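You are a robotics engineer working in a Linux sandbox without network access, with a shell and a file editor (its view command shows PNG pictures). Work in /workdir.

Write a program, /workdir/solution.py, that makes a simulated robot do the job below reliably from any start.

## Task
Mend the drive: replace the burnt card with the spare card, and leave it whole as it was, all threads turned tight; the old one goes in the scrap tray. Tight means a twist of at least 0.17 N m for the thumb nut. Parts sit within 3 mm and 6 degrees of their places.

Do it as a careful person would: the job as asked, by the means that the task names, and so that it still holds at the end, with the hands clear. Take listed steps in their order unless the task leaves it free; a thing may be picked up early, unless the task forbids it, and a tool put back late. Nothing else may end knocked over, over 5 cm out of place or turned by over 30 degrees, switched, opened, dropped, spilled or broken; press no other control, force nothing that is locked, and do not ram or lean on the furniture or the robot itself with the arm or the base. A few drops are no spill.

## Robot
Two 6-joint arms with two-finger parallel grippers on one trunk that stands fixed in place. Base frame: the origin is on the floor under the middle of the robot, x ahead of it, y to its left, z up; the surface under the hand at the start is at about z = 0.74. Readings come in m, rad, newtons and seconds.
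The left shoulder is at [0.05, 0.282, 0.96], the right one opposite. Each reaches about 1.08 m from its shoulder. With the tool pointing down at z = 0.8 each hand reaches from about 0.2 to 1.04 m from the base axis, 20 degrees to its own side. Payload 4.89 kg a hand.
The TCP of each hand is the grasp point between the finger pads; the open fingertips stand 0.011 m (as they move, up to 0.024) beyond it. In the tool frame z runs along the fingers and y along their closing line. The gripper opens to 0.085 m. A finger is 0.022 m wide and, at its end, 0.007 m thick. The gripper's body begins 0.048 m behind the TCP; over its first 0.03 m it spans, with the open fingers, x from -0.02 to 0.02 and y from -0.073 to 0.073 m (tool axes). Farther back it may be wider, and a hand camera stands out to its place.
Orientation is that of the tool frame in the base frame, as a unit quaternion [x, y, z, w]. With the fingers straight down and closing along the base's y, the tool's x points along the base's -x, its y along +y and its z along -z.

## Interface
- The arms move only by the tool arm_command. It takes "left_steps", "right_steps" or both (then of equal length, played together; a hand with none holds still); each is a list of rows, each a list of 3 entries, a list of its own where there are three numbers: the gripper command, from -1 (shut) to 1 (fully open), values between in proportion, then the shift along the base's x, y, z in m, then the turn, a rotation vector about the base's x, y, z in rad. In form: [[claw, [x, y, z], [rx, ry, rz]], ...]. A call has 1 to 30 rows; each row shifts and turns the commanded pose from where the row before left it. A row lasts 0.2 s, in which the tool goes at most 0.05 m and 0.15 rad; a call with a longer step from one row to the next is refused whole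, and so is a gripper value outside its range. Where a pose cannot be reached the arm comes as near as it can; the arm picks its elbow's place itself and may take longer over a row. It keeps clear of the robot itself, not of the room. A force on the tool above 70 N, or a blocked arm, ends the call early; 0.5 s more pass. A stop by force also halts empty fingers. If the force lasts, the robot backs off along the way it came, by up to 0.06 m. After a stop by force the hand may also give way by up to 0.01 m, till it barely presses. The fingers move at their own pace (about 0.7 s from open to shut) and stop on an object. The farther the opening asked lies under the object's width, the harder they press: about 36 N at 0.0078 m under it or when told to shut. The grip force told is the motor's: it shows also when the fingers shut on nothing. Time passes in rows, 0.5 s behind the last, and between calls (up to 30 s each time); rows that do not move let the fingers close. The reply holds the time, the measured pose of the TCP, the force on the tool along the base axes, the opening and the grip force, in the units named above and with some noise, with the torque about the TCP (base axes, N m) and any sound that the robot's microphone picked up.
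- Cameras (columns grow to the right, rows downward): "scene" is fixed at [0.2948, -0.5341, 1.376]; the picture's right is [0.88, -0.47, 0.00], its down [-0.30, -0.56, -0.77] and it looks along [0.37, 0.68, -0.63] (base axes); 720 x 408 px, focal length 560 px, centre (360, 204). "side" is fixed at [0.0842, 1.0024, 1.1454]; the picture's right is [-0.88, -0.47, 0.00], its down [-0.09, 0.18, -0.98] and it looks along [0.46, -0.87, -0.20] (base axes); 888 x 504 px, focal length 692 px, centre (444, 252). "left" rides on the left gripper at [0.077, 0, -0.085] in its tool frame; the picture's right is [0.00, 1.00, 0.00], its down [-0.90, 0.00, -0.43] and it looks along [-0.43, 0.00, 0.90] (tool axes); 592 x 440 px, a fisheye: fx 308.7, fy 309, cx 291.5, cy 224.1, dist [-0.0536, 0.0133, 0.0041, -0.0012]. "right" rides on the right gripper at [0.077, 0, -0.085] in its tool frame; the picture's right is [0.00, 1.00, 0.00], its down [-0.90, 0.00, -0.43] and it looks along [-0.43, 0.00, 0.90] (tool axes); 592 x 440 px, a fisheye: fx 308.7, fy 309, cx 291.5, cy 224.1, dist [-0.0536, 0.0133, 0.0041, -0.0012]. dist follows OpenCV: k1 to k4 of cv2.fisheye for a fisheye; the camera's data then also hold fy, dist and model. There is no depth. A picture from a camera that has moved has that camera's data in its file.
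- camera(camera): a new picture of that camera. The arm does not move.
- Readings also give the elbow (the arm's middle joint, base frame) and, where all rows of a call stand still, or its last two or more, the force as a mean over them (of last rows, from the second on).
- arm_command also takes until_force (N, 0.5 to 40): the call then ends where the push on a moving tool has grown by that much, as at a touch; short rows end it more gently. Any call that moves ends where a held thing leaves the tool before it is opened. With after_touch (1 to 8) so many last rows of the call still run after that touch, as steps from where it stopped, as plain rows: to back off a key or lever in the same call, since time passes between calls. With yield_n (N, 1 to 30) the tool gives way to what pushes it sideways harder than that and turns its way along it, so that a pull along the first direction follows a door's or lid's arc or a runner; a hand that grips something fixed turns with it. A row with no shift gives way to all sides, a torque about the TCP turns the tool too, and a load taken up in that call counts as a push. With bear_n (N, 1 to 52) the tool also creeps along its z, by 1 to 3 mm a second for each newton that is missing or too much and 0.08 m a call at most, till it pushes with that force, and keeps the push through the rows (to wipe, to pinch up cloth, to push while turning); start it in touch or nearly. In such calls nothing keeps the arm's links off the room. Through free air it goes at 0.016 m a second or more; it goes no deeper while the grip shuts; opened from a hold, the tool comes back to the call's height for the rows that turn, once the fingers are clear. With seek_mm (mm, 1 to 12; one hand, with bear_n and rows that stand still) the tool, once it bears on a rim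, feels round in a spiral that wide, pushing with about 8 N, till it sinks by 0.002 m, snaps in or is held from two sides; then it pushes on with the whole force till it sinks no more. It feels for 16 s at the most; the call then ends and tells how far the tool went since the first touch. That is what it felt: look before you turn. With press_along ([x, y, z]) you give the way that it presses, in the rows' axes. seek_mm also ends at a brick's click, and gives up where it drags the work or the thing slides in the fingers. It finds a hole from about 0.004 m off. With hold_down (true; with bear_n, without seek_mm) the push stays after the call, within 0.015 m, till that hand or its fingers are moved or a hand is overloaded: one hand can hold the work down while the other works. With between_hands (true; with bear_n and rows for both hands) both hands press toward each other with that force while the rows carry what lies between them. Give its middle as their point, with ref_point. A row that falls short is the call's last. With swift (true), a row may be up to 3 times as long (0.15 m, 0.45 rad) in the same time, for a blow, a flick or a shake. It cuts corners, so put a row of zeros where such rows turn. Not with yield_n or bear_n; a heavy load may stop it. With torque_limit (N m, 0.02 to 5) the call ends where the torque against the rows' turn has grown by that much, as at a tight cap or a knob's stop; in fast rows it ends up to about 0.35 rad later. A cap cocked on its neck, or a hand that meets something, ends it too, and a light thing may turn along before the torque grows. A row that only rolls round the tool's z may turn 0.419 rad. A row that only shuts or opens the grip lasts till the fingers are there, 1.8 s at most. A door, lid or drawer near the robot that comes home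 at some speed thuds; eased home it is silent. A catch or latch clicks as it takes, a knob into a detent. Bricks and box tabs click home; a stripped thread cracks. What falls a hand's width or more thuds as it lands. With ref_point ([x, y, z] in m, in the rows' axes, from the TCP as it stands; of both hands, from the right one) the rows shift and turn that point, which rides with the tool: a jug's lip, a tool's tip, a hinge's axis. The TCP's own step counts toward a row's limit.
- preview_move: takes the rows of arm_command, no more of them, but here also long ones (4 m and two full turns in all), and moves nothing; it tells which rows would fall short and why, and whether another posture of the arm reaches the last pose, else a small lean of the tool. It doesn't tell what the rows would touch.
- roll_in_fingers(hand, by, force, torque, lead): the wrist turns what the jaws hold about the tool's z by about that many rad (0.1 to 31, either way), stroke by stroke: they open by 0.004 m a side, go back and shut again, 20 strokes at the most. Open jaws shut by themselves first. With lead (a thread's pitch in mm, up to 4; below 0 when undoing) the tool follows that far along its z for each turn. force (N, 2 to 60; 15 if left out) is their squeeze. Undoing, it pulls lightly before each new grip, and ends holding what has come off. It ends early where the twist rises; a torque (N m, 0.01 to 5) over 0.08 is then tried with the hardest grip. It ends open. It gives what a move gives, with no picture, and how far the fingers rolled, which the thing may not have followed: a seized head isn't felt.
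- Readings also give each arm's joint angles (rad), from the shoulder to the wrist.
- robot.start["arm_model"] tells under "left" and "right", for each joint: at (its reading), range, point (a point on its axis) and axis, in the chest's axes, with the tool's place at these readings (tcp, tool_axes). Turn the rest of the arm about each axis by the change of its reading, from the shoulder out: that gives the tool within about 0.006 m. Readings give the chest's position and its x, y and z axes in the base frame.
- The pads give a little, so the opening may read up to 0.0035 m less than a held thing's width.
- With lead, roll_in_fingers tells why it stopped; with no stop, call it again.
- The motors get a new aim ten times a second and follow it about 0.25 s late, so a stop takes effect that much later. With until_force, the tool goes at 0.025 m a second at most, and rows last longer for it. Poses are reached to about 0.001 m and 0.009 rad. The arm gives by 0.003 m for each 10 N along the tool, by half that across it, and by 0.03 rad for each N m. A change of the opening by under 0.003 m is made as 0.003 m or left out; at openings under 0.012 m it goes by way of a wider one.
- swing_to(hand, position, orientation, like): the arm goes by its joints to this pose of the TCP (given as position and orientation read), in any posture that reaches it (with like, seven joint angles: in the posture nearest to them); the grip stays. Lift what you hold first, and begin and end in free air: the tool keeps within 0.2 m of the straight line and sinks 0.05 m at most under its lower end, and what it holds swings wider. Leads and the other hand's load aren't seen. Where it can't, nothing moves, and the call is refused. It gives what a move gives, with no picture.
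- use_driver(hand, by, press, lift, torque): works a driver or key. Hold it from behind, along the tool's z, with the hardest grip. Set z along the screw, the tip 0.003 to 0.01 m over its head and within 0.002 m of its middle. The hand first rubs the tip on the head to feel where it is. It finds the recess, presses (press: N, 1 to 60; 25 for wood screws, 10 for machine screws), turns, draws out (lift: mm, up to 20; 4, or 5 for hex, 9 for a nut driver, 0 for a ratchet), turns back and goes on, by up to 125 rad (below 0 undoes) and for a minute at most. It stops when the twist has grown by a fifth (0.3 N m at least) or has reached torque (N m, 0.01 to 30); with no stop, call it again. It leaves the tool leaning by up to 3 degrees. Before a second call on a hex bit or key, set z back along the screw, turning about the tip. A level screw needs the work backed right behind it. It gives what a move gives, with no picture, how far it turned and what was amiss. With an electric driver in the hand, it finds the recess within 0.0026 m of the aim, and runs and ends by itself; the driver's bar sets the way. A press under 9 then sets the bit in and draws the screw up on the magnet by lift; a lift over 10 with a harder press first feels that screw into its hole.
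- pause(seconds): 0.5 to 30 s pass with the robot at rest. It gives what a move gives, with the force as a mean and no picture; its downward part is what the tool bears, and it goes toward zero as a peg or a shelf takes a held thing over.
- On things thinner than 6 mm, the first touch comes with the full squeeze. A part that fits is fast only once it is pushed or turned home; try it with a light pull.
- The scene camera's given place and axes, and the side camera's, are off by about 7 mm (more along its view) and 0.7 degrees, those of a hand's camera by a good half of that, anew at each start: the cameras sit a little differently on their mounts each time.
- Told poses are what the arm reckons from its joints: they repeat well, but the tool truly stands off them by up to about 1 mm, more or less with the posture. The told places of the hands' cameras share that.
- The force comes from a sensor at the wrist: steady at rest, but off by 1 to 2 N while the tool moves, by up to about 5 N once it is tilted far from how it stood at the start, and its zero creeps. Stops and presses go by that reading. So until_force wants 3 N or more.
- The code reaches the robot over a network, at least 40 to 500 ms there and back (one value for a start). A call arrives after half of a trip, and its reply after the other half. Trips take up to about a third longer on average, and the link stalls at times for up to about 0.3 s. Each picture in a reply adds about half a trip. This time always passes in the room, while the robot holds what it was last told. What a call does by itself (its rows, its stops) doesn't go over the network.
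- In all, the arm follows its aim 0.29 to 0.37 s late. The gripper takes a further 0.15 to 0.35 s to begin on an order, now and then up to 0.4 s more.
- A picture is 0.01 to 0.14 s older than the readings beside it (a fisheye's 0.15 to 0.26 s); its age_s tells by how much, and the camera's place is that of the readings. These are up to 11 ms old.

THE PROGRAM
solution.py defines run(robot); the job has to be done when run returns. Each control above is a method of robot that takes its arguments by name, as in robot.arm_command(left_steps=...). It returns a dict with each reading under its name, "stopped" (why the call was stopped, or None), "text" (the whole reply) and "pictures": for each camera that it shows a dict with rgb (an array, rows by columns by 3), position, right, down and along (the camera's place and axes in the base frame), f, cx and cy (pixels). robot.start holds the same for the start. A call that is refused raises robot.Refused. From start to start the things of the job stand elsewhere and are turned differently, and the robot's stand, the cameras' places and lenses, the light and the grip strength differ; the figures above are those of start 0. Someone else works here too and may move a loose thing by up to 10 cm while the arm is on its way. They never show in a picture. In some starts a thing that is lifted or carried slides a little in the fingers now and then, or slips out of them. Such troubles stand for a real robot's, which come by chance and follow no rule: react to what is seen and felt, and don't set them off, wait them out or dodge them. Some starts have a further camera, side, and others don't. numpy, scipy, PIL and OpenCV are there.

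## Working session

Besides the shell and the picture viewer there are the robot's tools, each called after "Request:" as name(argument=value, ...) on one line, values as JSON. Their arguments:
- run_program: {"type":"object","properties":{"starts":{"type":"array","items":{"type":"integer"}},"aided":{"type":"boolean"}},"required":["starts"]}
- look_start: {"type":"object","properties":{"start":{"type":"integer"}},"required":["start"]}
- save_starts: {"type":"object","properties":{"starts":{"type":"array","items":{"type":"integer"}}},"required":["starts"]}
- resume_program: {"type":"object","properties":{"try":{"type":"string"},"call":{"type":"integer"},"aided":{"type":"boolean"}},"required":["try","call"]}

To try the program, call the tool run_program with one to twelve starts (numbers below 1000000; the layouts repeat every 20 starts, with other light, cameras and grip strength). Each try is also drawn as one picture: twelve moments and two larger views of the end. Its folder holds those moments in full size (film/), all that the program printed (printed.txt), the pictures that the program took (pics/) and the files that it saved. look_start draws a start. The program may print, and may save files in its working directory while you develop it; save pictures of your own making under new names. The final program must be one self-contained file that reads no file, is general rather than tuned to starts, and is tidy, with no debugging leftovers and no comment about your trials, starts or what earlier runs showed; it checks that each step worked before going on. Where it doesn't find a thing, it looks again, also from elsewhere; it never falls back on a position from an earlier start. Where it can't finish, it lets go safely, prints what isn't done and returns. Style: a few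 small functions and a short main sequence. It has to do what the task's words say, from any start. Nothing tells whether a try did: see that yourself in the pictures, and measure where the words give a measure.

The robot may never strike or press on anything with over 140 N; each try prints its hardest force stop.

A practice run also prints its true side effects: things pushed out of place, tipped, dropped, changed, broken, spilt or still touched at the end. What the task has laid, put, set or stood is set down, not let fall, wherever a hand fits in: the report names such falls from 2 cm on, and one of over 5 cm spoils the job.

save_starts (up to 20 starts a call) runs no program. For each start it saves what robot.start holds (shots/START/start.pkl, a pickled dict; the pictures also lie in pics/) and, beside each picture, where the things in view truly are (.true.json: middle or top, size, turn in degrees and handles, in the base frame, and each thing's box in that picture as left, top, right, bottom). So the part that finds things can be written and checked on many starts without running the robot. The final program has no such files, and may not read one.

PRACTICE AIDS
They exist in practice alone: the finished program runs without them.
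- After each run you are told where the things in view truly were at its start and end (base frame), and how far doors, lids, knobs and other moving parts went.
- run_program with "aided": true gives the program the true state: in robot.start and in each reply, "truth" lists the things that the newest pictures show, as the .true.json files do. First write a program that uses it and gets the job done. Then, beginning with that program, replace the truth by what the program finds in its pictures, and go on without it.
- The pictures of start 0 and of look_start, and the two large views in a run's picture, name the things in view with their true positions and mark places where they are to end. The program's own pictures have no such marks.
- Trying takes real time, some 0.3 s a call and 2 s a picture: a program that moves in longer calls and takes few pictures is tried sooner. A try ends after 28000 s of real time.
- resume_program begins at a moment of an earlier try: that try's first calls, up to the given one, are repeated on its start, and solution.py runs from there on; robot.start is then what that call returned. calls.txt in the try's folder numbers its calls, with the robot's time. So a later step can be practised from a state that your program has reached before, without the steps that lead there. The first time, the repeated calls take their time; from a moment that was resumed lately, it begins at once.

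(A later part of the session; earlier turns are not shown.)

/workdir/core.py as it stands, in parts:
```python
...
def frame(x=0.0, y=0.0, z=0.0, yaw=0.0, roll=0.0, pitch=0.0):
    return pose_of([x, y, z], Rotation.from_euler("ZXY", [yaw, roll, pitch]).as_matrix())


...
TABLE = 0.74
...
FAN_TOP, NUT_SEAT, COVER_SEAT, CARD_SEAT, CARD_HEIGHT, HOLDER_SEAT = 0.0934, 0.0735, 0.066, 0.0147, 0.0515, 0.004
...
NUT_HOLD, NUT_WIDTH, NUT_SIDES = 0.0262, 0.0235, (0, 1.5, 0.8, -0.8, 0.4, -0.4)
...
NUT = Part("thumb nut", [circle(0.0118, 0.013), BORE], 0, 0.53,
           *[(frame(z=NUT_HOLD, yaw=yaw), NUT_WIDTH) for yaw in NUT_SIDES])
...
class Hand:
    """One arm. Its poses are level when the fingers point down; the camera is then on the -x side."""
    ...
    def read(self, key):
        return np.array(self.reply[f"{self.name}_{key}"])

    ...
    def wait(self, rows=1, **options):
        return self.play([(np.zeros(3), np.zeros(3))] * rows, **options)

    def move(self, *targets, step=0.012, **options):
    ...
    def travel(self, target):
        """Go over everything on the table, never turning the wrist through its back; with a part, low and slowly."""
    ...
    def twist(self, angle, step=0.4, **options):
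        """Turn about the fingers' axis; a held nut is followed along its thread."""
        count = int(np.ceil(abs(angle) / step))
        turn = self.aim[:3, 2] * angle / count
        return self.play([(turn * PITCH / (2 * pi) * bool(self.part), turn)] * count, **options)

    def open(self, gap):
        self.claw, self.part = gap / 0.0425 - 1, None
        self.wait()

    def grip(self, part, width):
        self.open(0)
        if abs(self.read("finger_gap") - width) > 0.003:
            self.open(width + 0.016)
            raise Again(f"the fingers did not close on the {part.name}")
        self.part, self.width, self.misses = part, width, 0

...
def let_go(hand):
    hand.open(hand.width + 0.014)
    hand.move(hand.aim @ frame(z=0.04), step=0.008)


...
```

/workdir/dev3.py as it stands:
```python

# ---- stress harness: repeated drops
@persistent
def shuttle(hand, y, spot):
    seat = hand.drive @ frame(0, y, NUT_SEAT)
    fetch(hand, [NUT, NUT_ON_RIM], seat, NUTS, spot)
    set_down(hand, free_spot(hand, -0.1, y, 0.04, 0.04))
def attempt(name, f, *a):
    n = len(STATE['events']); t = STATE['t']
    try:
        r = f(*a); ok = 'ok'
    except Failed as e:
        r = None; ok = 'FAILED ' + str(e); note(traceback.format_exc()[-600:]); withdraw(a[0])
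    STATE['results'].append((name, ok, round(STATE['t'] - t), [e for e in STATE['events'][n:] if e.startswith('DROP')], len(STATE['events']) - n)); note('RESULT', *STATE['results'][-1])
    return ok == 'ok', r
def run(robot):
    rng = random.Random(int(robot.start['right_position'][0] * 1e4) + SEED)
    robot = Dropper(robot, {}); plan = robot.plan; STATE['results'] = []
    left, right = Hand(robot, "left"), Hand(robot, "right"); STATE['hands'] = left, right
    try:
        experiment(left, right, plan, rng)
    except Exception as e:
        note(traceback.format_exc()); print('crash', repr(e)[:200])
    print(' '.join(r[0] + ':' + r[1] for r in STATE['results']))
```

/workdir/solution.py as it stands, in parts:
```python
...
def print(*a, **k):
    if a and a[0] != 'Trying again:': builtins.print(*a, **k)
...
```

```bash
cd /workdir && cat dev2.py; cat build.sh stress.sh; diff core_v2.py core.py | head -50
```

```text
# ---- development harness
import pickle, sys, traceback, time, random
np.set_printoptions(suppress=True, linewidth=200, precision=2)
import builtins
def print(*a, **k):
    if a and a[0] != 'Trying again:': builtins.print(*a, **k)
LOG = open('log.txt', 'w'); STATE = {'n': 0, 'truth': [], 't': 0, 'events': []}
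def note(*a):
    print(round(STATE['t']), *a, file=LOG, flush=True)
def event(*a):
    note('EVENT', *a); STATE['events'].append(' '.join(map(str, a)))
LOOSE = ('thumb nut', 'fan cover', 'spare card', 'burnt card', 'card holder', 'scrap tray')
def nearest(p, names=LOOSE):
    T = [t for t in STATE['truth'] if t['name'] in names and 'centre' in t]
    return min(T, key=lambda t: norm(np.array(t['centre']) - p)) if T else None
def snap(self, tag):
    r = self.robot.camera(camera=self.name); pic = r['pictures'][self.name]
    v = View(pic, self.pose @ self.mount); STATE['truth'] = r.get('truth') or []
    tag = '%03d_%s_%s' % (STATE['n'], self.name[0], tag); STATE['n'] += 1
    pickle.dump(dict(pic=pic, pose=self.pose, mount=self.mount, truth=STATE['truth'], drive=self.drive), open(tag + '.pkl', 'wb'))
    return v
def look(self, pose):
    excess = 1 - np.clip(apart(pose, self.shoulder), *REACH) / apart(pose, self.shoulder)
    self.travel(frame(*excess * (self.shoulder - pose)[:2, 3]) @ pose); self.wait()
    return snap(self, sys._getframe(1).f_code.co_name.strip('<>') if sys._getframe(1).f_code.co_name != '<listcomp>' else sys._getframe(2).f_code.co_name)
Hand.look = look
_play = Hand.play
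def play(self, steps, **o):
    try:
        return _play(self, steps, **o)
    finally:
        STATE['t'] = self.reply['time']
        if self.reply.get('heard'): note('heard', self.reply['heard'])
        if self.reply['stopped'] and not o: note('STOPPED', self.reply['stopped'])
        if ('until_force' in o or 'bear_n' in o) and (self.reply['stopped'] or o.get('until_force') != 6):
            note('   ', [f.name for f in traceback.extract_stack() if f.name not in ('move', 'feel', 'wait', 'g', 'play')][-1], list(o.values()), bool(self.reply['stopped']), np.round((inv(self.drive) @ self.pose)[:3, 3] * 1000, 1), self.read('wrist_force'))
Hand.play = play
_init = Again.__init__
def init(self, *a):
    _init(self, *a); event(round(STATE['t']), *a)
Again.__init__ = init
def mm(a, b): return np.round(np.r_[difference(a, b)] * 1000, 1)
def wrap(name, after):
    f = globals()[name]
    def g(*a, **k):
        t = time.process_time(); r = f(*a, **k); after(r, time.process_time() - t, *a); return r
    globals()[name] = g
def a_inspect(r, dt, hand, parts, near):
    fits = STATE.pop('fits', []); t = nearest((r[1] if r else near)[:3, 3]); t = t and (t['name'], t['centre'], t['yaw'], t['tilt'])
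    if r: part, P = r; sh = max(f[0] for f in fits if f[2] is part)
    else: sh, P, part = max(fits, key=itemgetter(0))
    k = ([n for n, p in globals().items() if p is part] + [part.name + str(part.grips[0][1])])[0]
    note('inspect' if r else 'rejected', STATE['n'], k, np.round(P[:3, 3] * 1000, 1), round(np.degrees(yaw_of(P)), 1), 'tilt', round(np.degrees(np.arccos(min(1, P[2, 2])))), round(float(sh), 2), round(dt, 1), t)
wrap('inspect', a_inspect)
wrap('fit', lambda r, dt, *a: STATE.setdefault('fits', []).append((r[0], r[1], a[1])))
wrap('calibrate', lambda r, dt, h: note('calibrated', np.round(h.drive[:3, 3] * 1000, 1), round(yaw_of(h.drive), 4), round(STATE.pop('fits')[-1][0], 2), round(dt, 1)))
wrap('redness', lambda r, dt, h: note('redness', r))
wrap('check_tray', lambda r, dt, *a: note('check_tray', r[1]))
wrap('tighten', lambda r, dt, h: note('tighten', r, round(SWING - yaw_of(h.pose), 2), h.read('wrist_torque')[2], h.read('grasp_force')))
def a_insert(r, dt, hand, seat, *a):
    note('inserted', hand.part.name, mm(seat, hand.pose @ hand.held))
wrap('insert', a_insert)
_search = View.search
def search(self, part, near, span, cell, skip=()):
    r = _search(self, part, near, span, cell, skip)
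    if span > 0.05: note('search', STATE['n'], part.name, round(float(r[0]), 2), np.round(r[1][:2, 3] * 1000))
    return r
View.search = search
_move = Hand.move
def move(self, *t, **o):
    try: return _move(self, *t, **o)
    except Failed as e:
        if not isinstance(e, Again): note('MOVE FAILED', self.pose[:3, 3], t[-1][:3, 3], yaw_of(t[-1]), self.read('joint angles'), self.reply['text'][-200:].replace(chr(10), ' '))
        raise
Hand.move = move
class Dropper:
    """opens the fingers once on the way, to test the recovery"""
    def __init__(self, robot, plan):
        self.__dict__.update(robot=robot, plan=plan, left=None, path=0.0)
    def __getattr__(self, n): return getattr(self.robot, n)
    def arm_command(self, **k):
        key = 'left_steps' if 'left_steps' in k else 'right_steps'; hand = STATE['hands'][key == 'right_steps']; rows = k[key]
        fn = [f.name for f in traceback.extract_stack()]
        phase = [p for p in self.plan if p in fn]
        if not hand.part or not phase or 'unscrew' in fn or 'screw' in fn: 
            self.path = 0.0; return self.robot.arm_command(**k)
        for i, r in enumerate(rows):
            self.path += norm(r[1])
            if self.path > self.plan[phase[0]] and len(k) == 1:
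                d = self.plan.pop(phase[0]); i = max(0, i - 1); claw = (hand.width + 0.02) / 0.0425 - 1
                rep = self.robot.arm_command(**{key: rows[:i] + [[claw, r[1], r[2]] for r in rows[i:i + 3]]})
                hand.reply = rep = self.robot.arm_command(**{key: [[claw, [0, 0, 0], [0, 0, 0]]] * 5 + [[claw, [0, 0, 0.015], [0, 0, 0]]] * 3 + [[-1, [0, 0, 0], [0, 0, 0]]] * 6})
                hand.robot = self.robot; snap(hand, 'dropped'); hand.robot = self
                name = {'scrap_card': 'burnt card', 'plug_spare': 'spare card'}.get(phase[0], hand.part.name)
                t = nearest(hand.pose[:3, 3] - [0, 0, 0.1], (name,))
                event('DROP', phase[0], round(d, 3), t and (np.round(apply(inv(hand.drive), np.array(t['centre'])) * 1000).astype(int).tolist(), t['tilt']))
                return rep
        return self.robot.arm_command(**k)
def make_plan(robot):
    rng = random.Random(int(robot.start['right_position'][0] * 1e4) + SEED)
    return {p: rng.uniform(*r) for p, r in PLAN.items()}
def run(robot):
    robot = Dropper(robot, make_plan(robot))
    left, right = Hand(robot, "left"), Hand(robot, "right"); STATE['hands'] = left, right
    try:
        mend(left, right, [0] * 9); right.retire(); print('done', round(STATE['t']), STATE['events'])
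    except Exception as e:
        note(traceback.format_exc()); print('Not done:', repr(e)[:200], round(STATE['t']), STATE['events'])
#!/bin/bash
# build.sh SEED PLAN
cd /workdir; (cat core.py; echo "SEED = ${1:-0}; PLAN = ${2:-{\}}"; cat dev2.py) > solution.py; python -c "import solution; print(solution.PLAN)"; rm -f log.txt
#!/bin/bash
# stress.sh EXPERIMENT SEED
cd /workdir; (cat core.py; echo "SEED = ${2:-0}; PLAN = {}"; cat dev2.py dev3.py $1) > solution.py; python -c "import solution; print('built')"; rm -f log.txt
1a2,3
> from itertools import cycle, product
> from operator import itemgetter
82a85,90
> def arch(x, radius, count):
>     """The top of a circle round the axis of a nut that stands on its rim."""
>     return np.array([[x, radius * np.sin(a), 0.0118 + radius * np.cos(a), 0, np.cos(a), -np.sin(a), STEP]
>                      for a in np.linspace(-1.1, 1.1, count)])
> 
> 
88c96,97
<     """A thing at rest: its edges as seen from above, the range of yaw to look for it in, and its grip."""
---
>     """A thing at rest: its edges from above, the range of yaw to look for it in, the share of its edges that has to
>     be seen, and its grips, each a pose of the hand and a width."""
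90,91c99,100
<     def __init__(self, name, edges, turn, grip=None, width=None):
<         self.name, self.edges, self.turn, self.grip, self.width = name, np.vstack(edges), turn, grip, width
---
>     def __init__(self, name, edges, turn, proof, *grips):
>         self.name, self.edges, self.turn, self.proof, self.grips = name, np.vstack(edges), turn, proof, grips
97,102c106,113
<         tabs = [outline(-0.038, -0.0305, *sorted([side * a, side * b]), z, corner=0.0005) for a, b in ((-0.0163, -0.0063), (-0.0038, 0.0163))]
<         return [outline(-0.0305, 0.0135, -0.02, 0.02, z, kind), *tabs]
< 
<     fins = [stroke((-0.01, 0.0035 * k), (0.01, 0.0035 * k), 0.0116, LINE)[::2] for k in range(-3, 4)]
<     return [Part(name, board(0.0116, 1), 2 * pi, frame(z=0.0275), 0.04),
<             Part(name, board(0.0016, -1) + fins, 2 * pi, frame(z=0.0275), 0.022)]
---
>         tabs = [outline(-0.0258, -0.0183, *sorted([side * a, side * b]), z, corner=0.0005)
>                 for a, b in ((-0.0163, -0.0063), (-0.0038, 0.0163))]
>         return [outline(-0.0183, 0.0257, -0.02, 0.02, z, kind), *tabs]
> 
>     fins = [stroke((0.0022, 0.0035 * k), (0.0222, 0.0035 * k), 0.0116, LINE)[::2] for k in range(-3, 4)]
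>     grip, crosswise = frame(0.0122, 0, 0.0275), frame(0.0122, 0, 0.0275, pi / 2)
>     return [Part(name, board(0.0116, 1), 2 * pi, 0.68, (grip, 0.04), (frame(x=-0.0122) @ crosswise, 0.0515)),
>             Part(name, board(0.0016, -1) + fins, 2 * pi, 0.68, (grip, 0.022), (crosswise, 0.02))]
108c119
< REACH = 0.78
---
> REACH = (0.3, 0.78)
116c127
< GRIP_YAWS = (0, 0, 0.8, -0.8, 1.5, -1.5, 0.4, -0.4)
---
> ATTEMPTS = 12
122c133,134
< CARD_GRIP = frame(x=-0.005, z=0.0455, yaw=pi / 2)
---
> CARD_GRIP = frame(x=-0.005, z=0.0455, yaw=pi / 2), 0.0116
> NUT_HOLD, NUT_WIDTH, NUT_SIDES = 0.0262, 0.0235, (0, 1.5, 0.8, -0.8, 0.4, -0.4)
```

```bash
cd /workdir && tail -30 runs/031_start69/calls.txt | cut -c1-400; cat runs/031_start69/printed.txt | tail; ls runs/031_start69/film; tail -c 1500 runs/031_start70/log.txt
```

```text
120 222.4 s arm_command
121 222.6 s camera
122 224.9 s arm_command
123 226.0 s arm_command
124 227.0 s arm_command
125 227.3 s camera
126 230.1 s arm_command
127 231.2 s arm_command
128 232.2 s arm_command
129 232.4 s camera
130 236.8 s arm_command
131 237.8 s arm_command
132 238.8 s arm_command
133 239.1 s camera
134 241.8 s arm_command
135 242.9 s arm_command
136 243.9 s arm_command
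137 244.1 s camera
138 253.7 s arm_command
139 254.8 s arm_command
140 255.8 s arm_command
141 256.0 s camera
142 257.9 s arm_command
143 259.7 s arm_command
144 264.1 s arm_command
145 266.6 s arm_command
146 268.2 s arm_command
147 269.8 s arm_command
148 273.9 s arm_command
149 274.9 s arm_command
stage:FAILED the fingers did not close on the thumb nut
00_0s.png
01_19s.png
02_37s.png
03_55s.png
04_80s.png
05_96s.png
06_114s.png
07_136s.png
08_164s.png
09_199s.png
10_237s.png
11_275s.png
e is now the measured one
861 search 59 thumb nut 0.93 [472. -37.]
861 search 59 thumb nut 0.87 [472. -37.]
861 search 59 thumb nut 0.48 [469. -37.]
878 inspect 62 NUT [472.5 -36.6 740. ] 0.1 tilt 0 1.0 5.1 ('thumb nut', [0.472, -0.037, 0.746], 24.0, 0)
914     set_down [3] True [-100.  -109.3   26.9] [0.3 0.3 1.1]
917 RESULT shuttle ok 110 [] 1
926 search 65 thumb nut 0.9 [ 508. -159.]
926 search 65 thumb nut 0.89 [ 510. -159.]
926 search 65 thumb nut 0.5 [ 508. -160.]
943 inspect 68 NUT [ 509.5 -159.2  740. ] 0.1 tilt 0 0.95 4.9 ('thumb nut', [0.509, -0.159, 0.746], 23.0, 0)
976     set_down [3] True [-220.1  -95.5   26.7] [ 0.8 -0.3  1.4]
994 EVENT 994 the thumb nut slipped out of the fingers
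995 STOPPED stopped in row 6 (right hand): the held thing left the tool; the commanded pose is now the measured one
995 le "solution.py", line 561, in tip_up
    hand.move(up(hand.aim, 0.03), up(edge @ inv(hand.held), 0.03))
    ~~~~~~~~~^^^^^^^^^^^^^^^^^^^^^^^^^^^^^^^^^^^^^^^^^^^^^^^^^^^^^
  File "solution.py", line 836, in move
    try: return _move(self, *t, **o)
                ~~~~~^^^^^^^^^^^^^^^
  File "solution.py", line 318, in move
    stopped = self.play(steps, **options)
  File "solution.py", line 795, in play
    return _play(self, steps, **o)
  File "solution.py", line 304, in play
    raise Again(f"the {name} slipped out of the fingers")
<run_path>.Again: the thumb nut slipped out of the fingers

1000 RESULT stage FAILED the thumb nut slipped out of the fingers 78 [] 1
```

View /workdir/runs/031_start69/film.png

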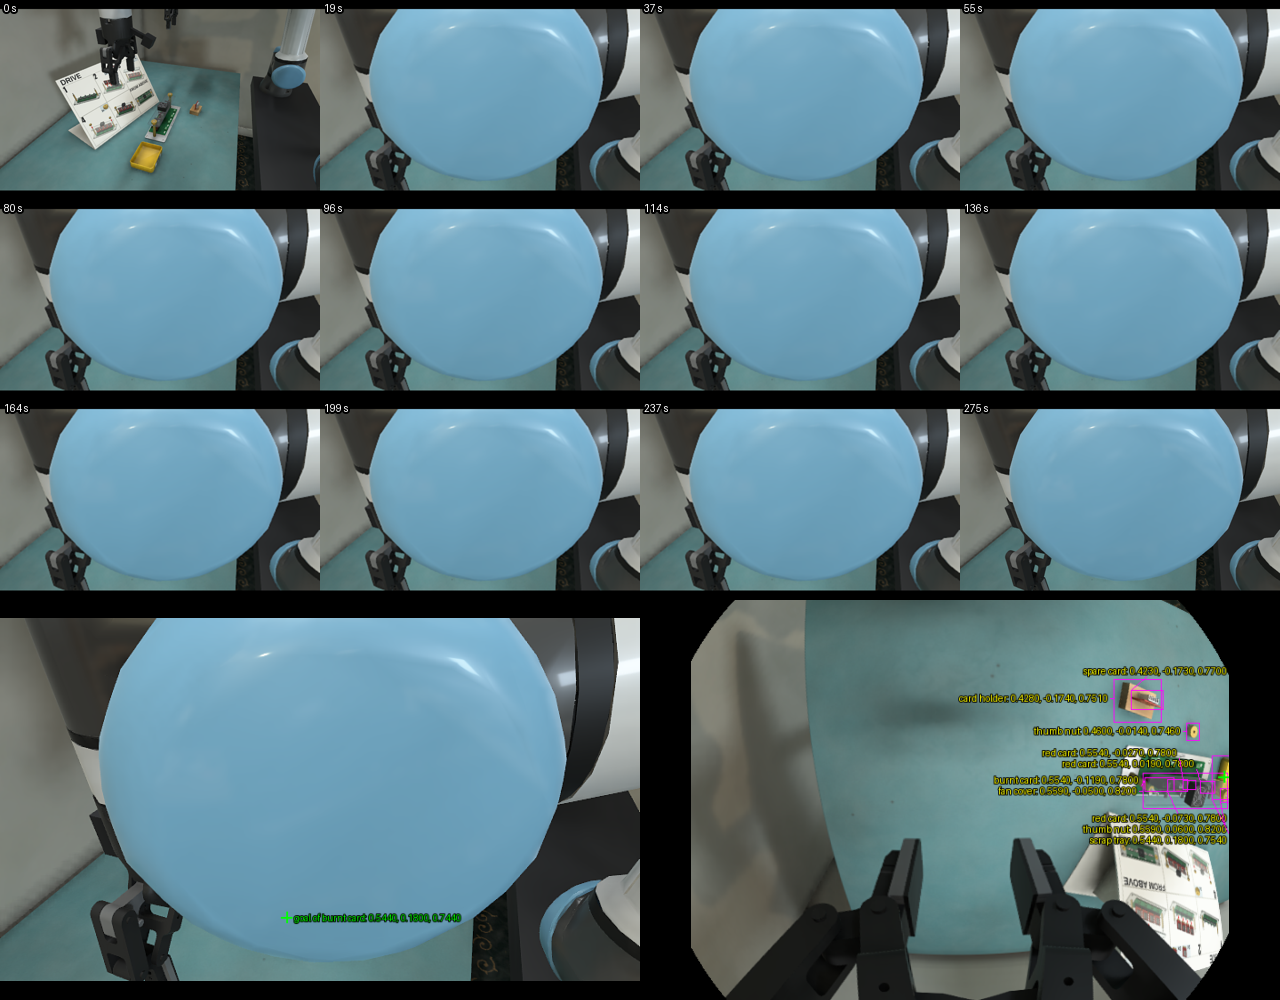

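```bash
cd /workdir && cp core.py core_v3.py && cp core.py solution.py && python -c "import solution; print('ok')" && (python -m pyflakes solution.py 2>&1 | head)
```

```text
ok
python3.13: No module named pyflakes
```

Request:
run_program(starts=[112,113,114,115,116,117,118,119,120,121,122,123])

```text
start 112: the program ran to its end; ended at 1374 s after 634 calls; force stops 0; side effects: none; picture: runs/032_start112/film.png
truly, at the start (base frame, m): fan cover middle [0.609, 0.05, 0.82], turned -90.0 degrees; red card middle [0.604, 0.119, 0.78], turned -90.0 degrees; red card middle [0.604, 0.073, 0.78], turned -90.0 degrees; red card middle [0.604, 0.027, 0.78], turned -90.0 degrees; spare card middle [0.562, -0.17, 0.77], turned -85.0 degrees; thumb nut middle [0.609, 0.16, 0.82], turned -90.0 degrees; thumb nut middle [0.609, -0.06, 0.82], turned -90.0 degrees; burnt card middle [0.604, -0.019, 0.78], turned -90.0 degrees; scrap tray top [0.594, 0.28, 0.744], turned -90.0 degrees; scrap tray middle [0.594, 0.28, 0.754], turned -90.0 degrees; leaflet middle [0.879, 0.115, 0.873], turned -82.0 degrees; card holder middle [0.567, -0.169, 0.751], turned -85.0 degrees
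truly, at the end (base frame, m): fan cover middle [0.61, 0.05, 0.82], turned -90.0 degrees; red card middle [0.604, 0.119, 0.78], turned -90.0 degrees; red card middle [0.604, 0.073, 0.78], turned -90.0 degrees; red card middle [0.604, 0.027, 0.78], turned -90.0 degrees; spare card middle [0.605, -0.019, 0.78], turned -90.0 degrees; thumb nut middle [0.609, 0.16, 0.82], turned -174.0 degrees; thumb nut middle [0.609, -0.06, 0.82], turned -134.0 degrees; burnt card middle [0.596, 0.28, 0.75], turned -90.0 degrees; scrap tray top [0.594, 0.28, 0.744], turned -90.0 degrees; scrap tray middle [0.594, 0.28, 0.754], turned -90.0 degrees; card holder middle [0.567, -0.169, 0.751], turned -85.0 degrees

start 113: the program ran to its end; ended at 1105 s after 532 calls; force stops 0; side effects: none; picture: runs/032_start113/film.png
truly, at the start (base frame, m): fan cover middle [0.609, 0.05, 0.82], turned -90.0 degrees; red card middle [0.604, 0.119, 0.78], turned -90.0 degrees; red card middle [0.604, 0.073, 0.78], turned -90.0 degrees; red card middle [0.604, 0.027, 0.78], turned -90.0 degrees; spare card middle [0.575, -0.145, 0.77], turned -72.0 degrees; thumb nut middle [0.609, 0.16, 0.82], turned -90.0 degrees; thumb nut middle [0.609, -0.06, 0.82], turned -90.0 degrees; burnt card middle [0.604, -0.019, 0.78], turned -90.0 degrees; scrap tray top [0.706, -0.016, 0.744], turned 177.0 degrees; card holder middle [0.581, -0.144, 0.751], turned -72.0 degrees; scrap tray middle [0.706, -0.016, 0.754], turned 177.0 degrees
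truly, at the end (base frame, m): fan cover middle [0.609, 0.049, 0.82], turned -90.0 degrees; red card middle [0.604, 0.119, 0.78], turned -90.0 degrees; red card middle [0.604, 0.073, 0.78], turned -90.0 degrees; red card middle [0.604, 0.027, 0.78], turned -90.0 degrees; spare card middle [0.604, -0.019, 0.78], turned -90.0 degrees; thumb nut middle [0.609, 0.16, 0.82], turned -172.0 degrees; thumb nut middle [0.609, -0.06, 0.82], turned -177.0 degrees; burnt card middle [0.702, -0.012, 0.75], turned 180.0 degrees; scrap tray top [0.706, -0.016, 0.744], turned 177.0 degrees; card holder middle [0.58, -0.144, 0.751], turned -72.0 degrees

start 114: the program ran to its end; ended at 1177 s after 563 calls; force stops 0; side effects: none; picture: runs/032_start114/film.png
truly, at the start (base frame, m): fan cover middle [0.609, 0.0, 0.82], turned -90.0 degrees; red card middle [0.604, 0.069, 0.78], turned -90.0 degrees; red card middle [0.604, 0.023, 0.78], turned -90.0 degrees; red card middle [0.604, -0.023, 0.78], turned -90.0 degrees; spare card middle [0.607, -0.192, 0.77], turned -121.0 degrees; thumb nut middle [0.609, 0.11, 0.82], turned -90.0 degrees; thumb nut middle [0.609, -0.11, 0.82], turned -90.0 degrees; burnt card middle [0.604, -0.069, 0.78], turned -90.0 degrees; scrap tray top [0.631, 0.204, 0.744], turned -32.0 degrees; card holder middle [0.612, -0.195, 0.751], turned -121.0 degrees; scrap tray middle [0.631, 0.204, 0.754], turned -32.0 degrees; leaflet middle [0.878, 0.001, 0.873], turned -91.0 degrees
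truly, at the end (base frame, m): fan cover middle [0.61, 0.0, 0.82], turned -90.0 degrees; red card middle [0.604, 0.069, 0.78], turned -90.0 degrees; red card middle [0.604, 0.023, 0.78], turned -90.0 degrees; red card middle [0.604, -0.023, 0.78], turned -90.0 degrees; spare card middle [0.604, -0.068, 0.78], turned -90.0 degrees; thumb nut middle [0.609, 0.11, 0.82], turned -178.0 degrees; thumb nut middle [0.609, -0.11, 0.82], turned -173.0 degrees; burnt card middle [0.627, 0.211, 0.75], turned -180.0 degrees; scrap tray top [0.631, 0.204, 0.744], turned -32.0 degrees; card holder middle [0.612, -0.195, 0.751], turned -121.0 degrees; scrap tray middle [0.631, 0.204, 0.754], turned -32.0 degrees

start 115: the program ran to its end; ended at 1036 s after 547 calls; force stops 0; side effects: none; picture: runs/032_start115/film.png
truly, at the start (base frame, m): fan cover middle [0.609, -0.1, 0.82], turned -90.0 degrees; red card middle [0.604, -0.031, 0.78], turned -90.0 degrees; red card middle [0.604, -0.077, 0.78], turned -90.0 degrees; red card middle [0.604, -0.123, 0.78], turned -90.0 degrees; spare card middle [0.645, -0.333, 0.77], turned -127.0 degrees; thumb nut middle [0.609, 0.01, 0.82], turned -90.0 degrees; thumb nut middle [0.609, -0.21, 0.82], turned -90.0 degrees; burnt card middle [0.604, -0.169, 0.78], turned -90.0 degrees; scrap tray top [0.594, 0.13, 0.744], turned -90.0 degrees; card holder middle [0.649, -0.336, 0.751], turned -127.0 degrees; scrap tray middle [0.594, 0.13, 0.754], turned -90.0 degrees; leaflet middle [0.842, 0.007, 0.873], turned -87.0 degrees
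truly, at the end (base frame, m): fan cover middle [0.609, -0.099, 0.82], turned -90.0 degrees; red card middle [0.604, -0.031, 0.78], turned -90.0 degrees; red card middle [0.604, -0.077, 0.78], turned -90.0 degrees; red card middle [0.604, -0.123, 0.78], turned -90.0 degrees; spare card middle [0.604, -0.169, 0.78], turned -90.0 degrees; thumb nut middle [0.609, 0.01, 0.82], turned -177.0 degrees; thumb nut middle [0.609, -0.21, 0.82], turned -139.0 degrees; burnt card middle [0.593, 0.126, 0.75], turned -180.0 degrees; scrap tray top [0.594, 0.13, 0.744], turned -90.0 degrees; card holder middle [0.649, -0.336, 0.751], turned -127.0 degrees

start 116: the program ran to its end; ended at 1047 s after 549 calls; force stops 0; side effects: none; picture: runs/032_start116/film.png
truly, at the start (base frame, m): fan cover middle [0.609, -0.05, 0.82], turned -90.0 degrees; red card middle [0.604, 0.019, 0.78], turned -90.0 degrees; red card middle [0.604, -0.027, 0.78], turned -90.0 degrees; red card middle [0.604, -0.073, 0.78], turned -90.0 degrees; spare card middle [0.703, -0.128, 0.77], turned -97.0 degrees; thumb nut middle [0.609, 0.06, 0.82], turned -90.0 degrees; thumb nut middle [0.609, -0.16, 0.82], turned -90.0 degrees; burnt card middle [0.604, -0.119, 0.78], turned -90.0 degrees; scrap tray top [0.584, 0.148, 0.744], turned -170.0 degrees; scrap tray middle [0.584, 0.148, 0.754], turned -170.0 degrees; leaflet middle [0.881, 0.059, 0.873], turned -95.0 degrees; card holder middle [0.708, -0.128, 0.751], turned -97.0 degrees
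truly, at the end (base frame, m): fan cover middle [0.609, -0.049, 0.82], turned -90.0 degrees; red card middle [0.604, 0.019, 0.78], turned -90.0 degrees; red card middle [0.604, -0.027, 0.78], turned -90.0 degrees; red card middle [0.604, -0.073, 0.78], turned -90.0 degrees; spare card middle [0.603, -0.119, 0.78], turned -90.0 degrees; thumb nut middle [0.609, 0.06, 0.82], turned -177.0 degrees; thumb nut middle [0.609, -0.16, 0.82], turned -171.0 degrees; burnt card middle [0.58, 0.151, 0.75], turned 174.0 degrees; scrap tray top [0.584, 0.148, 0.744], turned -170.0 degrees; scrap tray middle [0.584, 0.148, 0.754], turned -170.0 degrees

start 117: the program ran to its end; ended at 1213 s after 573 calls; force stops 0; side effects: none; picture: runs/032_start117/film.png
truly, at the start (base frame, m): fan cover middle [0.609, 0.05, 0.82], turned -90.0 degrees; red card middle [0.604, 0.119, 0.78], turned -90.0 degrees; red card middle [0.604, 0.073, 0.78], turned -90.0 degrees; red card middle [0.604, 0.027, 0.78], turned -90.0 degrees; spare card middle [0.448, -0.029, 0.77], turned -120.0 degrees; thumb nut middle [0.609, 0.16, 0.82], turned -90.0 degrees; thumb nut middle [0.609, -0.06, 0.82], turned -90.0 degrees; burnt card middle [0.604, -0.019, 0.78], turned -90.0 degrees; scrap tray top [0.614, 0.252, 0.744], turned -158.0 degrees; card holder middle [0.453, -0.032, 0.751], turned -120.0 degrees; scrap tray middle [0.614, 0.252, 0.754], turned -158.0 degrees; leaflet middle [0.845, 0.01, 0.873], turned -92.0 degrees
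truly, at the end (base frame, m): fan cover middle [0.609, 0.05, 0.82], turned -90.0 degrees; red card middle [0.604, 0.119, 0.78], turned -90.0 degrees; red card middle [0.604, 0.073, 0.78], turned -90.0 degrees; red card middle [0.604, 0.027, 0.78], turned -90.0 degrees; spare card middle [0.604, -0.019, 0.78], turned -90.0 degrees; thumb nut middle [0.609, 0.16, 0.82], turned -174.0 degrees; thumb nut middle [0.609, -0.06, 0.82], turned -178.0 degrees; burnt card middle [0.6, 0.25, 0.75], turned 164.0 degrees; scrap tray top [0.614, 0.253, 0.744], turned -158.0 degrees; scrap tray middle [0.614, 0.253, 0.754], turned -158.0 degrees

start 118: the program ran to its end; ended at 1041 s after 551 calls; force stops 0; side effects: none; picture: runs/032_start118/film.png
truly, at the start (base frame, m): fan cover middle [0.659, 0.0, 0.82], turned -90.0 degrees; red card middle [0.654, 0.069, 0.78], turned -90.0 degrees; red card middle [0.654, 0.023, 0.78], turned -90.0 degrees; red card middle [0.654, -0.023, 0.78], turned -90.0 degrees; spare card middle [0.557, -0.19, 0.77], turned -86.0 degrees; thumb nut middle [0.659, 0.11, 0.82], turned -90.0 degrees; thumb nut middle [0.659, -0.11, 0.82], turned -90.0 degrees; burnt card middle [0.654, -0.069, 0.78], turned -90.0 degrees; scrap tray top [0.644, 0.23, 0.744], turned -90.0 degrees; card holder middle [0.563, -0.189, 0.751], turned -86.0 degrees; scrap tray middle [0.644, 0.23, 0.754], turned -90.0 degrees
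truly, at the end (base frame, m): fan cover middle [0.659, 0.001, 0.82], turned -90.0 degrees; red card middle [0.654, 0.069, 0.78], turned -90.0 degrees; red card middle [0.654, 0.023, 0.78], turned -90.0 degrees; red card middle [0.654, -0.023, 0.78], turned -90.0 degrees; spare card middle [0.654, -0.069, 0.78], turned -90.0 degrees; thumb nut middle [0.659, 0.11, 0.82], turned -176.0 degrees; thumb nut middle [0.659, -0.11, 0.82], turned 157.0 degrees; burnt card middle [0.645, 0.231, 0.75], turned -177.0 degrees; scrap tray top [0.644, 0.23, 0.744], turned -90.0 degrees; scrap tray middle [0.644, 0.23, 0.754], turned -90.0 degrees; card holder middle [0.563, -0.189, 0.751], turned -86.0 degrees

start 119: the program ran to its end; ended at 1062 s after 531 calls; force stops 0; side effects: none; picture: runs/032_start119/film.png
truly, at the start (base frame, m): fan cover middle [0.659, 0.0, 0.82], turned -90.0 degrees; red card middle [0.654, 0.069, 0.78], turned -90.0 degrees; red card middle [0.654, 0.023, 0.78], turned -90.0 degrees; red card middle [0.654, -0.023, 0.78], turned -90.0 degrees; spare card middle [0.496, -0.168, 0.77], turned -99.0 degrees; thumb nut middle [0.659, 0.11, 0.82], turned -90.0 degrees; thumb nut middle [0.659, -0.11, 0.82], turned -90.0 degrees; burnt card middle [0.654, -0.069, 0.78], turned -90.0 degrees; scrap tray top [0.714, 0.189, 0.744], turned -1.0 degrees; card holder middle [0.502, -0.169, 0.751], turned -99.0 degrees; scrap tray middle [0.714, 0.189, 0.754], turned -1.0 degrees
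truly, at the end (base frame, m): fan cover middle [0.659, 0.0, 0.82], turned -90.0 degrees; red card middle [0.654, 0.069, 0.78], turned -90.0 degrees; red card middle [0.654, 0.023, 0.78], turned -90.0 degrees; red card middle [0.654, -0.023, 0.78], turned -90.0 degrees; spare card middle [0.653, -0.068, 0.78], turned -90.0 degrees; thumb nut middle [0.659, 0.11, 0.82], turned -165.0 degrees; thumb nut middle [0.659, -0.11, 0.82], turned -176.0 degrees; burnt card middle [0.709, 0.194, 0.75], turned 180.0 degrees; scrap tray top [0.714, 0.189, 0.744], turned -1.0 degrees; card holder middle [0.502, -0.169, 0.751], turned -99.0 degrees

start 120: the program ran to its end; ended at 1021 s after 529 calls; force stops 0; side effects: none; picture: runs/032_start120/film.png
truly, at the start (base frame, m): fan cover middle [0.609, 0.0, 0.82], turned -90.0 degrees; red card middle [0.604, 0.069, 0.78], turned -90.0 degrees; red card middle [0.604, 0.023, 0.78], turned -90.0 degrees; red card middle [0.604, -0.023, 0.78], turned -90.0 degrees; spare card middle [0.689, -0.154, 0.77], turned -103.0 degrees; thumb nut middle [0.609, 0.11, 0.82], turned -90.0 degrees; thumb nut middle [0.609, -0.11, 0.82], turned -90.0 degrees; burnt card middle [0.604, -0.069, 0.78], turned -90.0 degrees; scrap tray top [0.695, 0.143, 0.744], turned 94.0 degrees; scrap tray middle [0.695, 0.143, 0.754], turned 94.0 degrees; card holder middle [0.694, -0.155, 0.751], turned -103.0 degrees; leaflet middle [0.925, 0.055, 0.873], turned -88.0 degrees
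truly, at the end (base frame, m): fan cover middle [0.61, 0.0, 0.82], turned -90.0 degrees; red card middle [0.604, 0.069, 0.78], turned -90.0 degrees; red card middle [0.604, 0.023, 0.78], turned -90.0 degrees; red card middle [0.604, -0.023, 0.78], turned -90.0 degrees; spare card middle [0.605, -0.069, 0.78], turned -90.0 degrees; thumb nut middle [0.609, 0.11, 0.82], turned -174.0 degrees; thumb nut middle [0.609, -0.11, 0.82], turned -172.0 degrees; burnt card middle [0.692, 0.149, 0.75], turned 180.0 degrees; scrap tray top [0.695, 0.143, 0.744], turned 94.0 degrees

start 121: the program ran to its end; ended at 1088 s after 567 calls; force stops 0; side effects: none; picture: runs/032_start121/film.png
truly, at the start (base frame, m): fan cover middle [0.609, 0.1, 0.82], turned -90.0 degrees; red card middle [0.604, 0.169, 0.78], turned -90.0 degrees; red card middle [0.604, 0.123, 0.78], turned -90.0 degrees; red card middle [0.604, 0.077, 0.78], turned -90.0 degrees; spare card middle [0.492, -0.074, 0.77], turned -115.0 degrees; thumb nut middle [0.609, 0.21, 0.82], turned -90.0 degrees; thumb nut middle [0.609, -0.01, 0.82], turned -90.0 degrees; burnt card middle [0.604, 0.031, 0.78], turned -90.0 degrees; scrap tray top [0.651, 0.291, 0.744], turned -38.0 degrees; scrap tray middle [0.651, 0.291, 0.754], turned -38.0 degrees; card holder middle [0.497, -0.076, 0.751], turned -115.0 degrees
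truly, at the end (base frame, m): fan cover middle [0.609, 0.1, 0.82], turned -90.0 degrees; red card middle [0.604, 0.169, 0.78], turned -90.0 degrees; red card middle [0.604, 0.123, 0.78], turned -90.0 degrees; red card middle [0.604, 0.077, 0.78], turned -90.0 degrees; spare card middle [0.603, 0.031, 0.78], turned -90.0 degrees; thumb nut middle [0.609, 0.21, 0.82], turned -177.0 degrees; thumb nut middle [0.609, -0.01, 0.82], turned -174.0 degrees; burnt card middle [0.649, 0.29, 0.75], turned -90.0 degrees; scrap tray top [0.65, 0.289, 0.744], turned -38.0 degrees; scrap tray middle [0.65, 0.289, 0.754], turned -38.0 degrees

start 122: the program ran to its end; ended at 1442 s after 643 calls; force stops 0; side effects: none; picture: runs/032_start122/film.png
truly, at the start (base frame, m): fan cover middle [0.709, 0.0, 0.82], turned -90.0 degrees; red card middle [0.704, 0.069, 0.78], turned -90.0 degrees; red card middle [0.704, 0.023, 0.78], turned -90.0 degrees; red card middle [0.704, -0.023, 0.78], turned -90.0 degrees; spare card middle [0.605, -0.144, 0.77], turned -91.0 degrees; thumb nut middle [0.709, 0.11, 0.82], turned -90.0 degrees; thumb nut middle [0.709, -0.11, 0.82], turned -90.0 degrees; burnt card middle [0.704, -0.069, 0.78], turned -90.0 degrees; scrap tray top [0.694, 0.23, 0.744], turned -90.0 degrees; scrap tray middle [0.694, 0.23, 0.754], turned -90.0 degrees; card holder middle [0.61, -0.144, 0.751], turned -91.0 degrees; leaflet middle [0.888, -0.046, 0.873], turned -89.0 degrees
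truly, at the end (base frame, m): fan cover middle [0.71, 0.001, 0.82], turned -90.0 degrees; red card middle [0.704, 0.069, 0.78], turned -90.0 degrees; red card middle [0.704, 0.023, 0.78], turned -90.0 degrees; red card middle [0.704, -0.023, 0.78], turned -90.0 degrees; spare card middle [0.704, -0.069, 0.78], turned -90.0 degrees; thumb nut middle [0.709, 0.11, 0.82], turned -175.0 degrees; thumb nut middle [0.709, -0.11, 0.82], turned 108.0 degrees; burnt card middle [0.698, 0.237, 0.75], turned -164.0 degrees; scrap tray top [0.694, 0.23, 0.744], turned -90.0 degrees; scrap tray middle [0.694, 0.23, 0.754], turned -90.0 degrees

start 123: the program ran to its end; ended at 1212 s after 558 calls; force stops 0; side effects: none; picture: runs/032_start123/film.png
truly, at the start (base frame, m): fan cover middle [0.659, 0.05, 0.82], turned -90.0 degrees; red card middle [0.654, 0.119, 0.78], turned -90.0 degrees; red card middle [0.654, 0.073, 0.78], turned -90.0 degrees; red card middle [0.654, 0.027, 0.78], turned -90.0 degrees; spare card middle [0.541, -0.106, 0.77], turned -59.0 degrees; thumb nut middle [0.659, 0.16, 0.82], turned -90.0 degrees; thumb nut middle [0.659, -0.06, 0.82], turned -90.0 degrees; burnt card middle [0.654, -0.019, 0.78], turned -90.0 degrees; scrap tray top [0.677, 0.248, 0.744], turned 88.0 degrees; card holder middle [0.546, -0.103, 0.751], turned -59.0 degrees; scrap tray middle [0.677, 0.248, 0.754], turned 88.0 degrees; leaflet middle [0.881, -0.026, 0.873], turned -89.0 degrees
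truly, at the end (base frame, m): fan cover middle [0.66, 0.05, 0.82], turned -90.0 degrees; red card middle [0.654, 0.119, 0.78], turned -90.0 degrees; red card middle [0.654, 0.073, 0.78], turned -90.0 degrees; red card middle [0.654, 0.027, 0.78], turned -90.0 degrees; spare card middle [0.654, -0.019, 0.78], turned -90.0 degrees; thumb nut middle [0.659, 0.16, 0.82], turned -178.0 degrees; thumb nut middle [0.659, -0.06, 0.82], turned -177.0 degrees; burnt card middle [0.678, 0.251, 0.75], turned -178.0 degrees; scrap tray top [0.677, 0.248, 0.744], turned 88.0 degrees; scrap tray middle [0.677, 0.248, 0.754], turned 88.0 degrees
```

```bash
cd /workdir; for d in runs/032_start*; do echo "$d: [$(cat $d/printed.txt | head -3)]"; done; ls runs/032_start112; tail -3 runs/032_start{112,115,118,122}/calls.txt; cat exp.py | head -60; grep -l "torque" *.py
```

```text
runs/032_start112: []
runs/032_start113: []
runs/032_start114: []
runs/032_start115: []
runs/032_start116: []
runs/032_start117: []
runs/032_start118: []
runs/032_start119: []
runs/032_start120: []
runs/032_start121: []
runs/032_start122: []
runs/032_start123: []
calls.txt
film
film.png
pics
printed.txt
solution.py

np.set_printoptions(suppress=True, linewidth=200)
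def note(*a): pass
def run(robot):
    h = Hand(robot, 'right'); l = Hand(robot, 'left'); l.retire()
    f = open('log.txt', 'w')
    t = frame(0.6, -0.07, 0.90, 1.57); h.move(t)
    cmd = np.zeros(6)
    for ax, d in ((0, 0.0002), (1, 0.0002), (2, 0.0002), (5, 0.002), (3, 0.002)):
        print('axis', ax, file=f)
        for sgn, n in ((1, 11), (-1, 11)):
            for i in range(n):
                v = np.zeros(6); v[ax] = sgn * d; cmd += v
                h.play([(v[:3], v[3:])])
                s, w = difference(t, h.pose)
                print('%5.1f |' % (cmd[ax] * 1000), ' '.join('%5.1f' % v for v in np.r_[s, w] * 1000), h.read('joint angles'), file=f)
core.py
core_v1.py
core_v2.py
core_v3.py
dev2.py
lib0.py
sol_keep.py
solution.pytail: option used in invalid context -- 3
```

View /workdir/runs/032_start122/film.png

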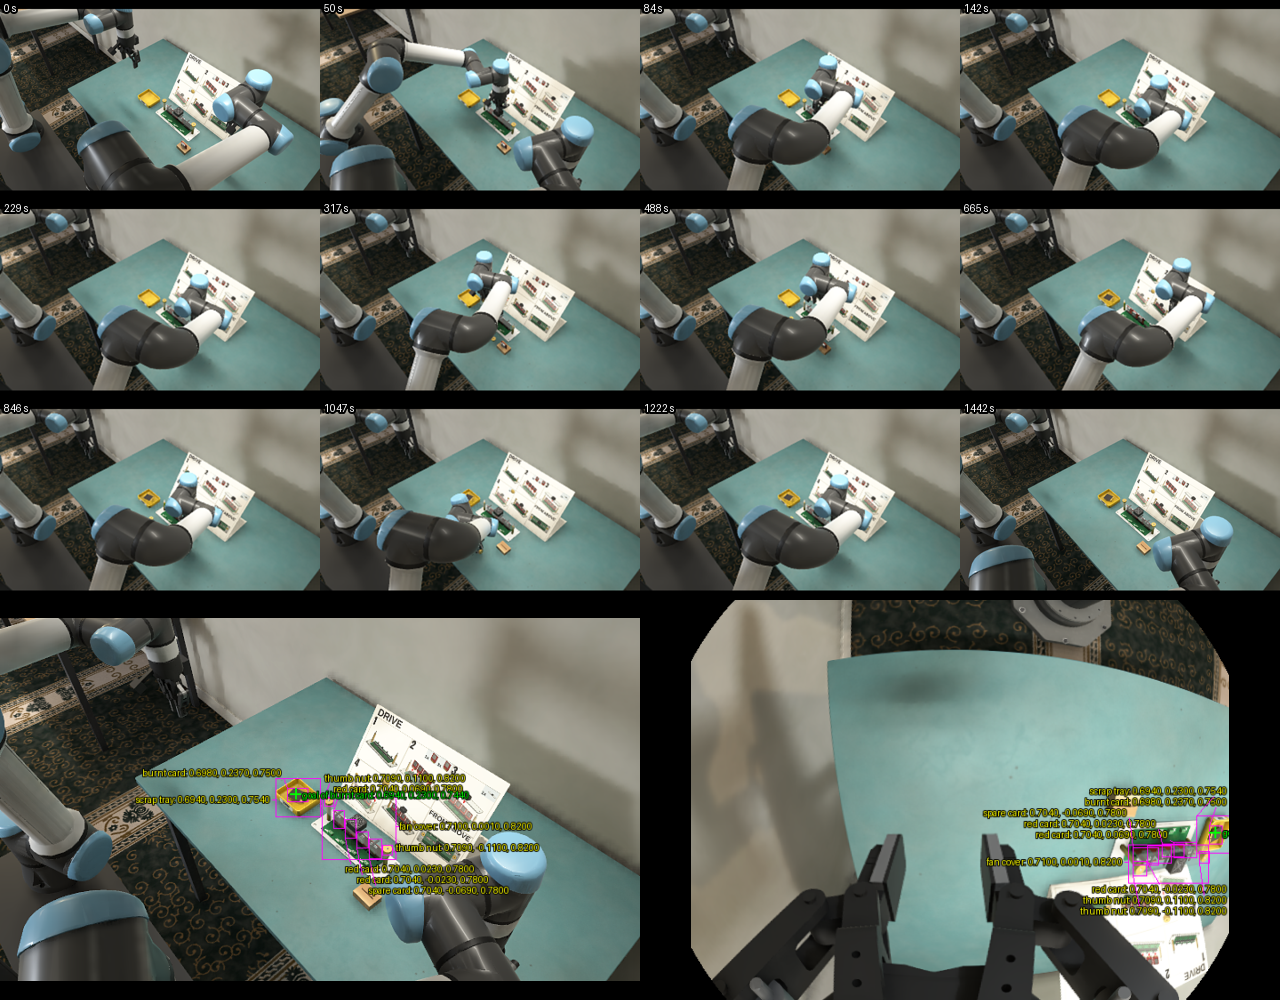

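```bash
cd /workdir && for s in 112 115 118 122; do tail -n 2 runs/032_start$s/calls.txt; done
cat > e_tight.py <<'EOF'

def run(robot):
    log = open('log.txt', 'w')
    robot.start = robot.camera(camera='right') if 'right_position' in robot.camera(camera='right') else robot.start
    hand = Hand(robot, 'right')
    hand.travel(frame(0.62, 0, 1.03))
    nuts = sorted([t for t in robot.camera(camera='right')['truth'] if t['name'] == 'thumb nut' and 'centre' in t], key=lambda t: t['centre'][1])
    for nut in nuts:
        x, y, _ = nut['centre']
        def yaw():
            T = [t for t in robot.camera(camera='right')['truth'] if t['name'] == 'thumb nut' and 'centre' in t]
            return min(T, key=lambda t: abs(t['centre'][1] - y))['yaw']
        hand.open(0.04); hand.travel(frame(x, y, TABLE + NUT_SEAT + NUT_HOLD + 0.03)); hand.move(frame(x, y, TABLE + NUT_SEAT + NUT_HOLD), step=0.004)
        hand.wait(3); zero = hand.read('wrist_torque')[2]
        hand.grip(NUT, NUT_WIDTH); hand.wait(3)
        rows = []
        for k in range(14):
            hand.twist(0.008); hand.wait(2)
            rows.append('%.3f/%d' % (zero - hand.read('wrist_torque')[2], yaw()))
        print('nut y=%.2f yaw %s undoing torque/yaw:' % (y, nut['yaw']), ' '.join(rows))
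        let_go(hand)
EOF
(cat core.py e_tight.py) > solution.py; python -c "import solution"
```

```text
633 1373.1 s arm_command
634 1374.2 s arm_command
546 1034.8 s arm_command
547 1035.8 s arm_command
550 1040.2 s arm_command
551 1041.1 s arm_command
642 1440.5 s arm_command
643 1441.6 s arm_command
```

Request:
resume_program(try="032_start112", call=634, aided=true)

```text
start 112: the program crashed; ended at 1375 s after 1 calls; force stops 0; side effects: none; picture: runs/033_start112/film.png
truly, at the start (base frame, m): fan cover middle [0.609, 0.05, 0.82], turned -90.0 degrees; red card middle [0.604, 0.119, 0.78], turned -90.0 degrees; red card middle [0.604, 0.073, 0.78], turned -90.0 degrees; red card middle [0.604, 0.027, 0.78], turned -90.0 degrees; spare card middle [0.562, -0.17, 0.77], turned -85.0 degrees; thumb nut middle [0.609, 0.16, 0.82], turned -90.0 degrees; thumb nut middle [0.609, -0.06, 0.82], turned -90.0 degrees; burnt card middle [0.604, -0.019, 0.78], turned -90.0 degrees; scrap tray top [0.594, 0.28, 0.744], turned -90.0 degrees; scrap tray middle [0.594, 0.28, 0.754], turned -90.0 degrees; leaflet middle [0.879, 0.115, 0.873], turned -82.0 degrees; card holder middle [0.567, -0.169, 0.751], turned -85.0 degrees
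truly, at the end (base frame, m): fan cover middle [0.61, 0.05, 0.82], turned -90.0 degrees; red card middle [0.604, 0.119, 0.78], turned -90.0 degrees; red card middle [0.604, 0.073, 0.78], turned -90.0 degrees; red card middle [0.604, 0.027, 0.78], turned -90.0 degrees; spare card middle [0.605, -0.019, 0.78], turned -90.0 degrees; thumb nut middle [0.609, 0.16, 0.82], turned -174.0 degrees; thumb nut middle [0.609, -0.06, 0.82], turned -134.0 degrees; burnt card middle [0.596, 0.28, 0.75], turned -90.0 degrees; scrap tray top [0.594, 0.28, 0.744], turned -90.0 degrees; scrap tray middle [0.594, 0.28, 0.754], turned -90.0 degrees; card holder middle [0.567, -0.169, 0.751], turned -85.0 degrees
Traceback (most recent call last):
  File "solution.py", line 768, in run
    hand = Hand(robot, 'right')
  File "solution.py", line 272, in __init__
    picture = robot.start["pictures"][name]
              ~~~~~~~~~~~~~~~~~~~~~~~^^^^^^
KeyError: 'right'
```

```bash
cd /workdir && sed -i "s|    robot.start = robot.camera.*|    robot.start['pictures'] = robot.camera(camera='right')['pictures']|" e_tight.py && (cat core.py e_tight.py) > solution.py; python -c "import solution"
```

```text
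(no output)
```

Request:
resume_program(try="032_start112", call=634, aided=true)

```text
start 112: the program ran to its end; ended at 1492 s after 106 calls; force stops 0; side effects: none; picture: runs/034_start112/film.png
truly, at the start (base frame, m): fan cover middle [0.609, 0.05, 0.82], turned -90.0 degrees; red card middle [0.604, 0.119, 0.78], turned -90.0 degrees; red card middle [0.604, 0.073, 0.78], turned -90.0 degrees; red card middle [0.604, 0.027, 0.78], turned -90.0 degrees; spare card middle [0.562, -0.17, 0.77], turned -85.0 degrees; thumb nut middle [0.609, 0.16, 0.82], turned -90.0 degrees; thumb nut middle [0.609, -0.06, 0.82], turned -90.0 degrees; burnt card middle [0.604, -0.019, 0.78], turned -90.0 degrees; scrap tray top [0.594, 0.28, 0.744], turned -90.0 degrees; scrap tray middle [0.594, 0.28, 0.754], turned -90.0 degrees; leaflet middle [0.879, 0.115, 0.873], turned -82.0 degrees; card holder middle [0.567, -0.169, 0.751], turned -85.0 degrees
truly, at the end (base frame, m): fan cover middle [0.61, 0.05, 0.82], turned -90.0 degrees; red card middle [0.604, 0.119, 0.78], turned -90.0 degrees; red card middle [0.604, 0.073, 0.78], turned -90.0 degrees; red card middle [0.604, 0.027, 0.78], turned -90.0 degrees; spare card middle [0.605, -0.019, 0.78], turned -90.0 degrees; thumb nut middle [0.609, 0.16, 0.82], turned -169.0 degrees; thumb nut middle [0.609, -0.06, 0.82], turned -130.0 degrees; burnt card middle [0.596, 0.28, 0.75], turned -90.0 degrees; scrap tray top [0.594, 0.28, 0.744], turned -90.0 degrees; scrap tray middle [0.594, 0.28, 0.754], turned -90.0 degrees; leaflet middle [0.879, 0.115, 0.873], turned -82.0 degrees; card holder middle [0.567, -0.169, 0.751], turned -85.0 degrees
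nut y=-0.06 yaw -134.0 undoing torque/yaw: -0.060/-134 0.080/-134 0.010/-134 0.070/-133 0.050/-133 0.000/-133 0.090/-133 0.000/-132 0.050/-132 0.070/-132 0.030/-131 0.110/-131 0.100/-131 0.040/-130
nut y=0.16 yaw -174.0 undoing torque/yaw: 0.090/-174 0.040/-174 0.040/-173 0.100/-173 0.080/-172 0.070/-172 0.040/-172 0.060/-171 0.060/-171 0.070/-170 0.080/-170 0.050/-170 0.090/-169 0.080/-169
```

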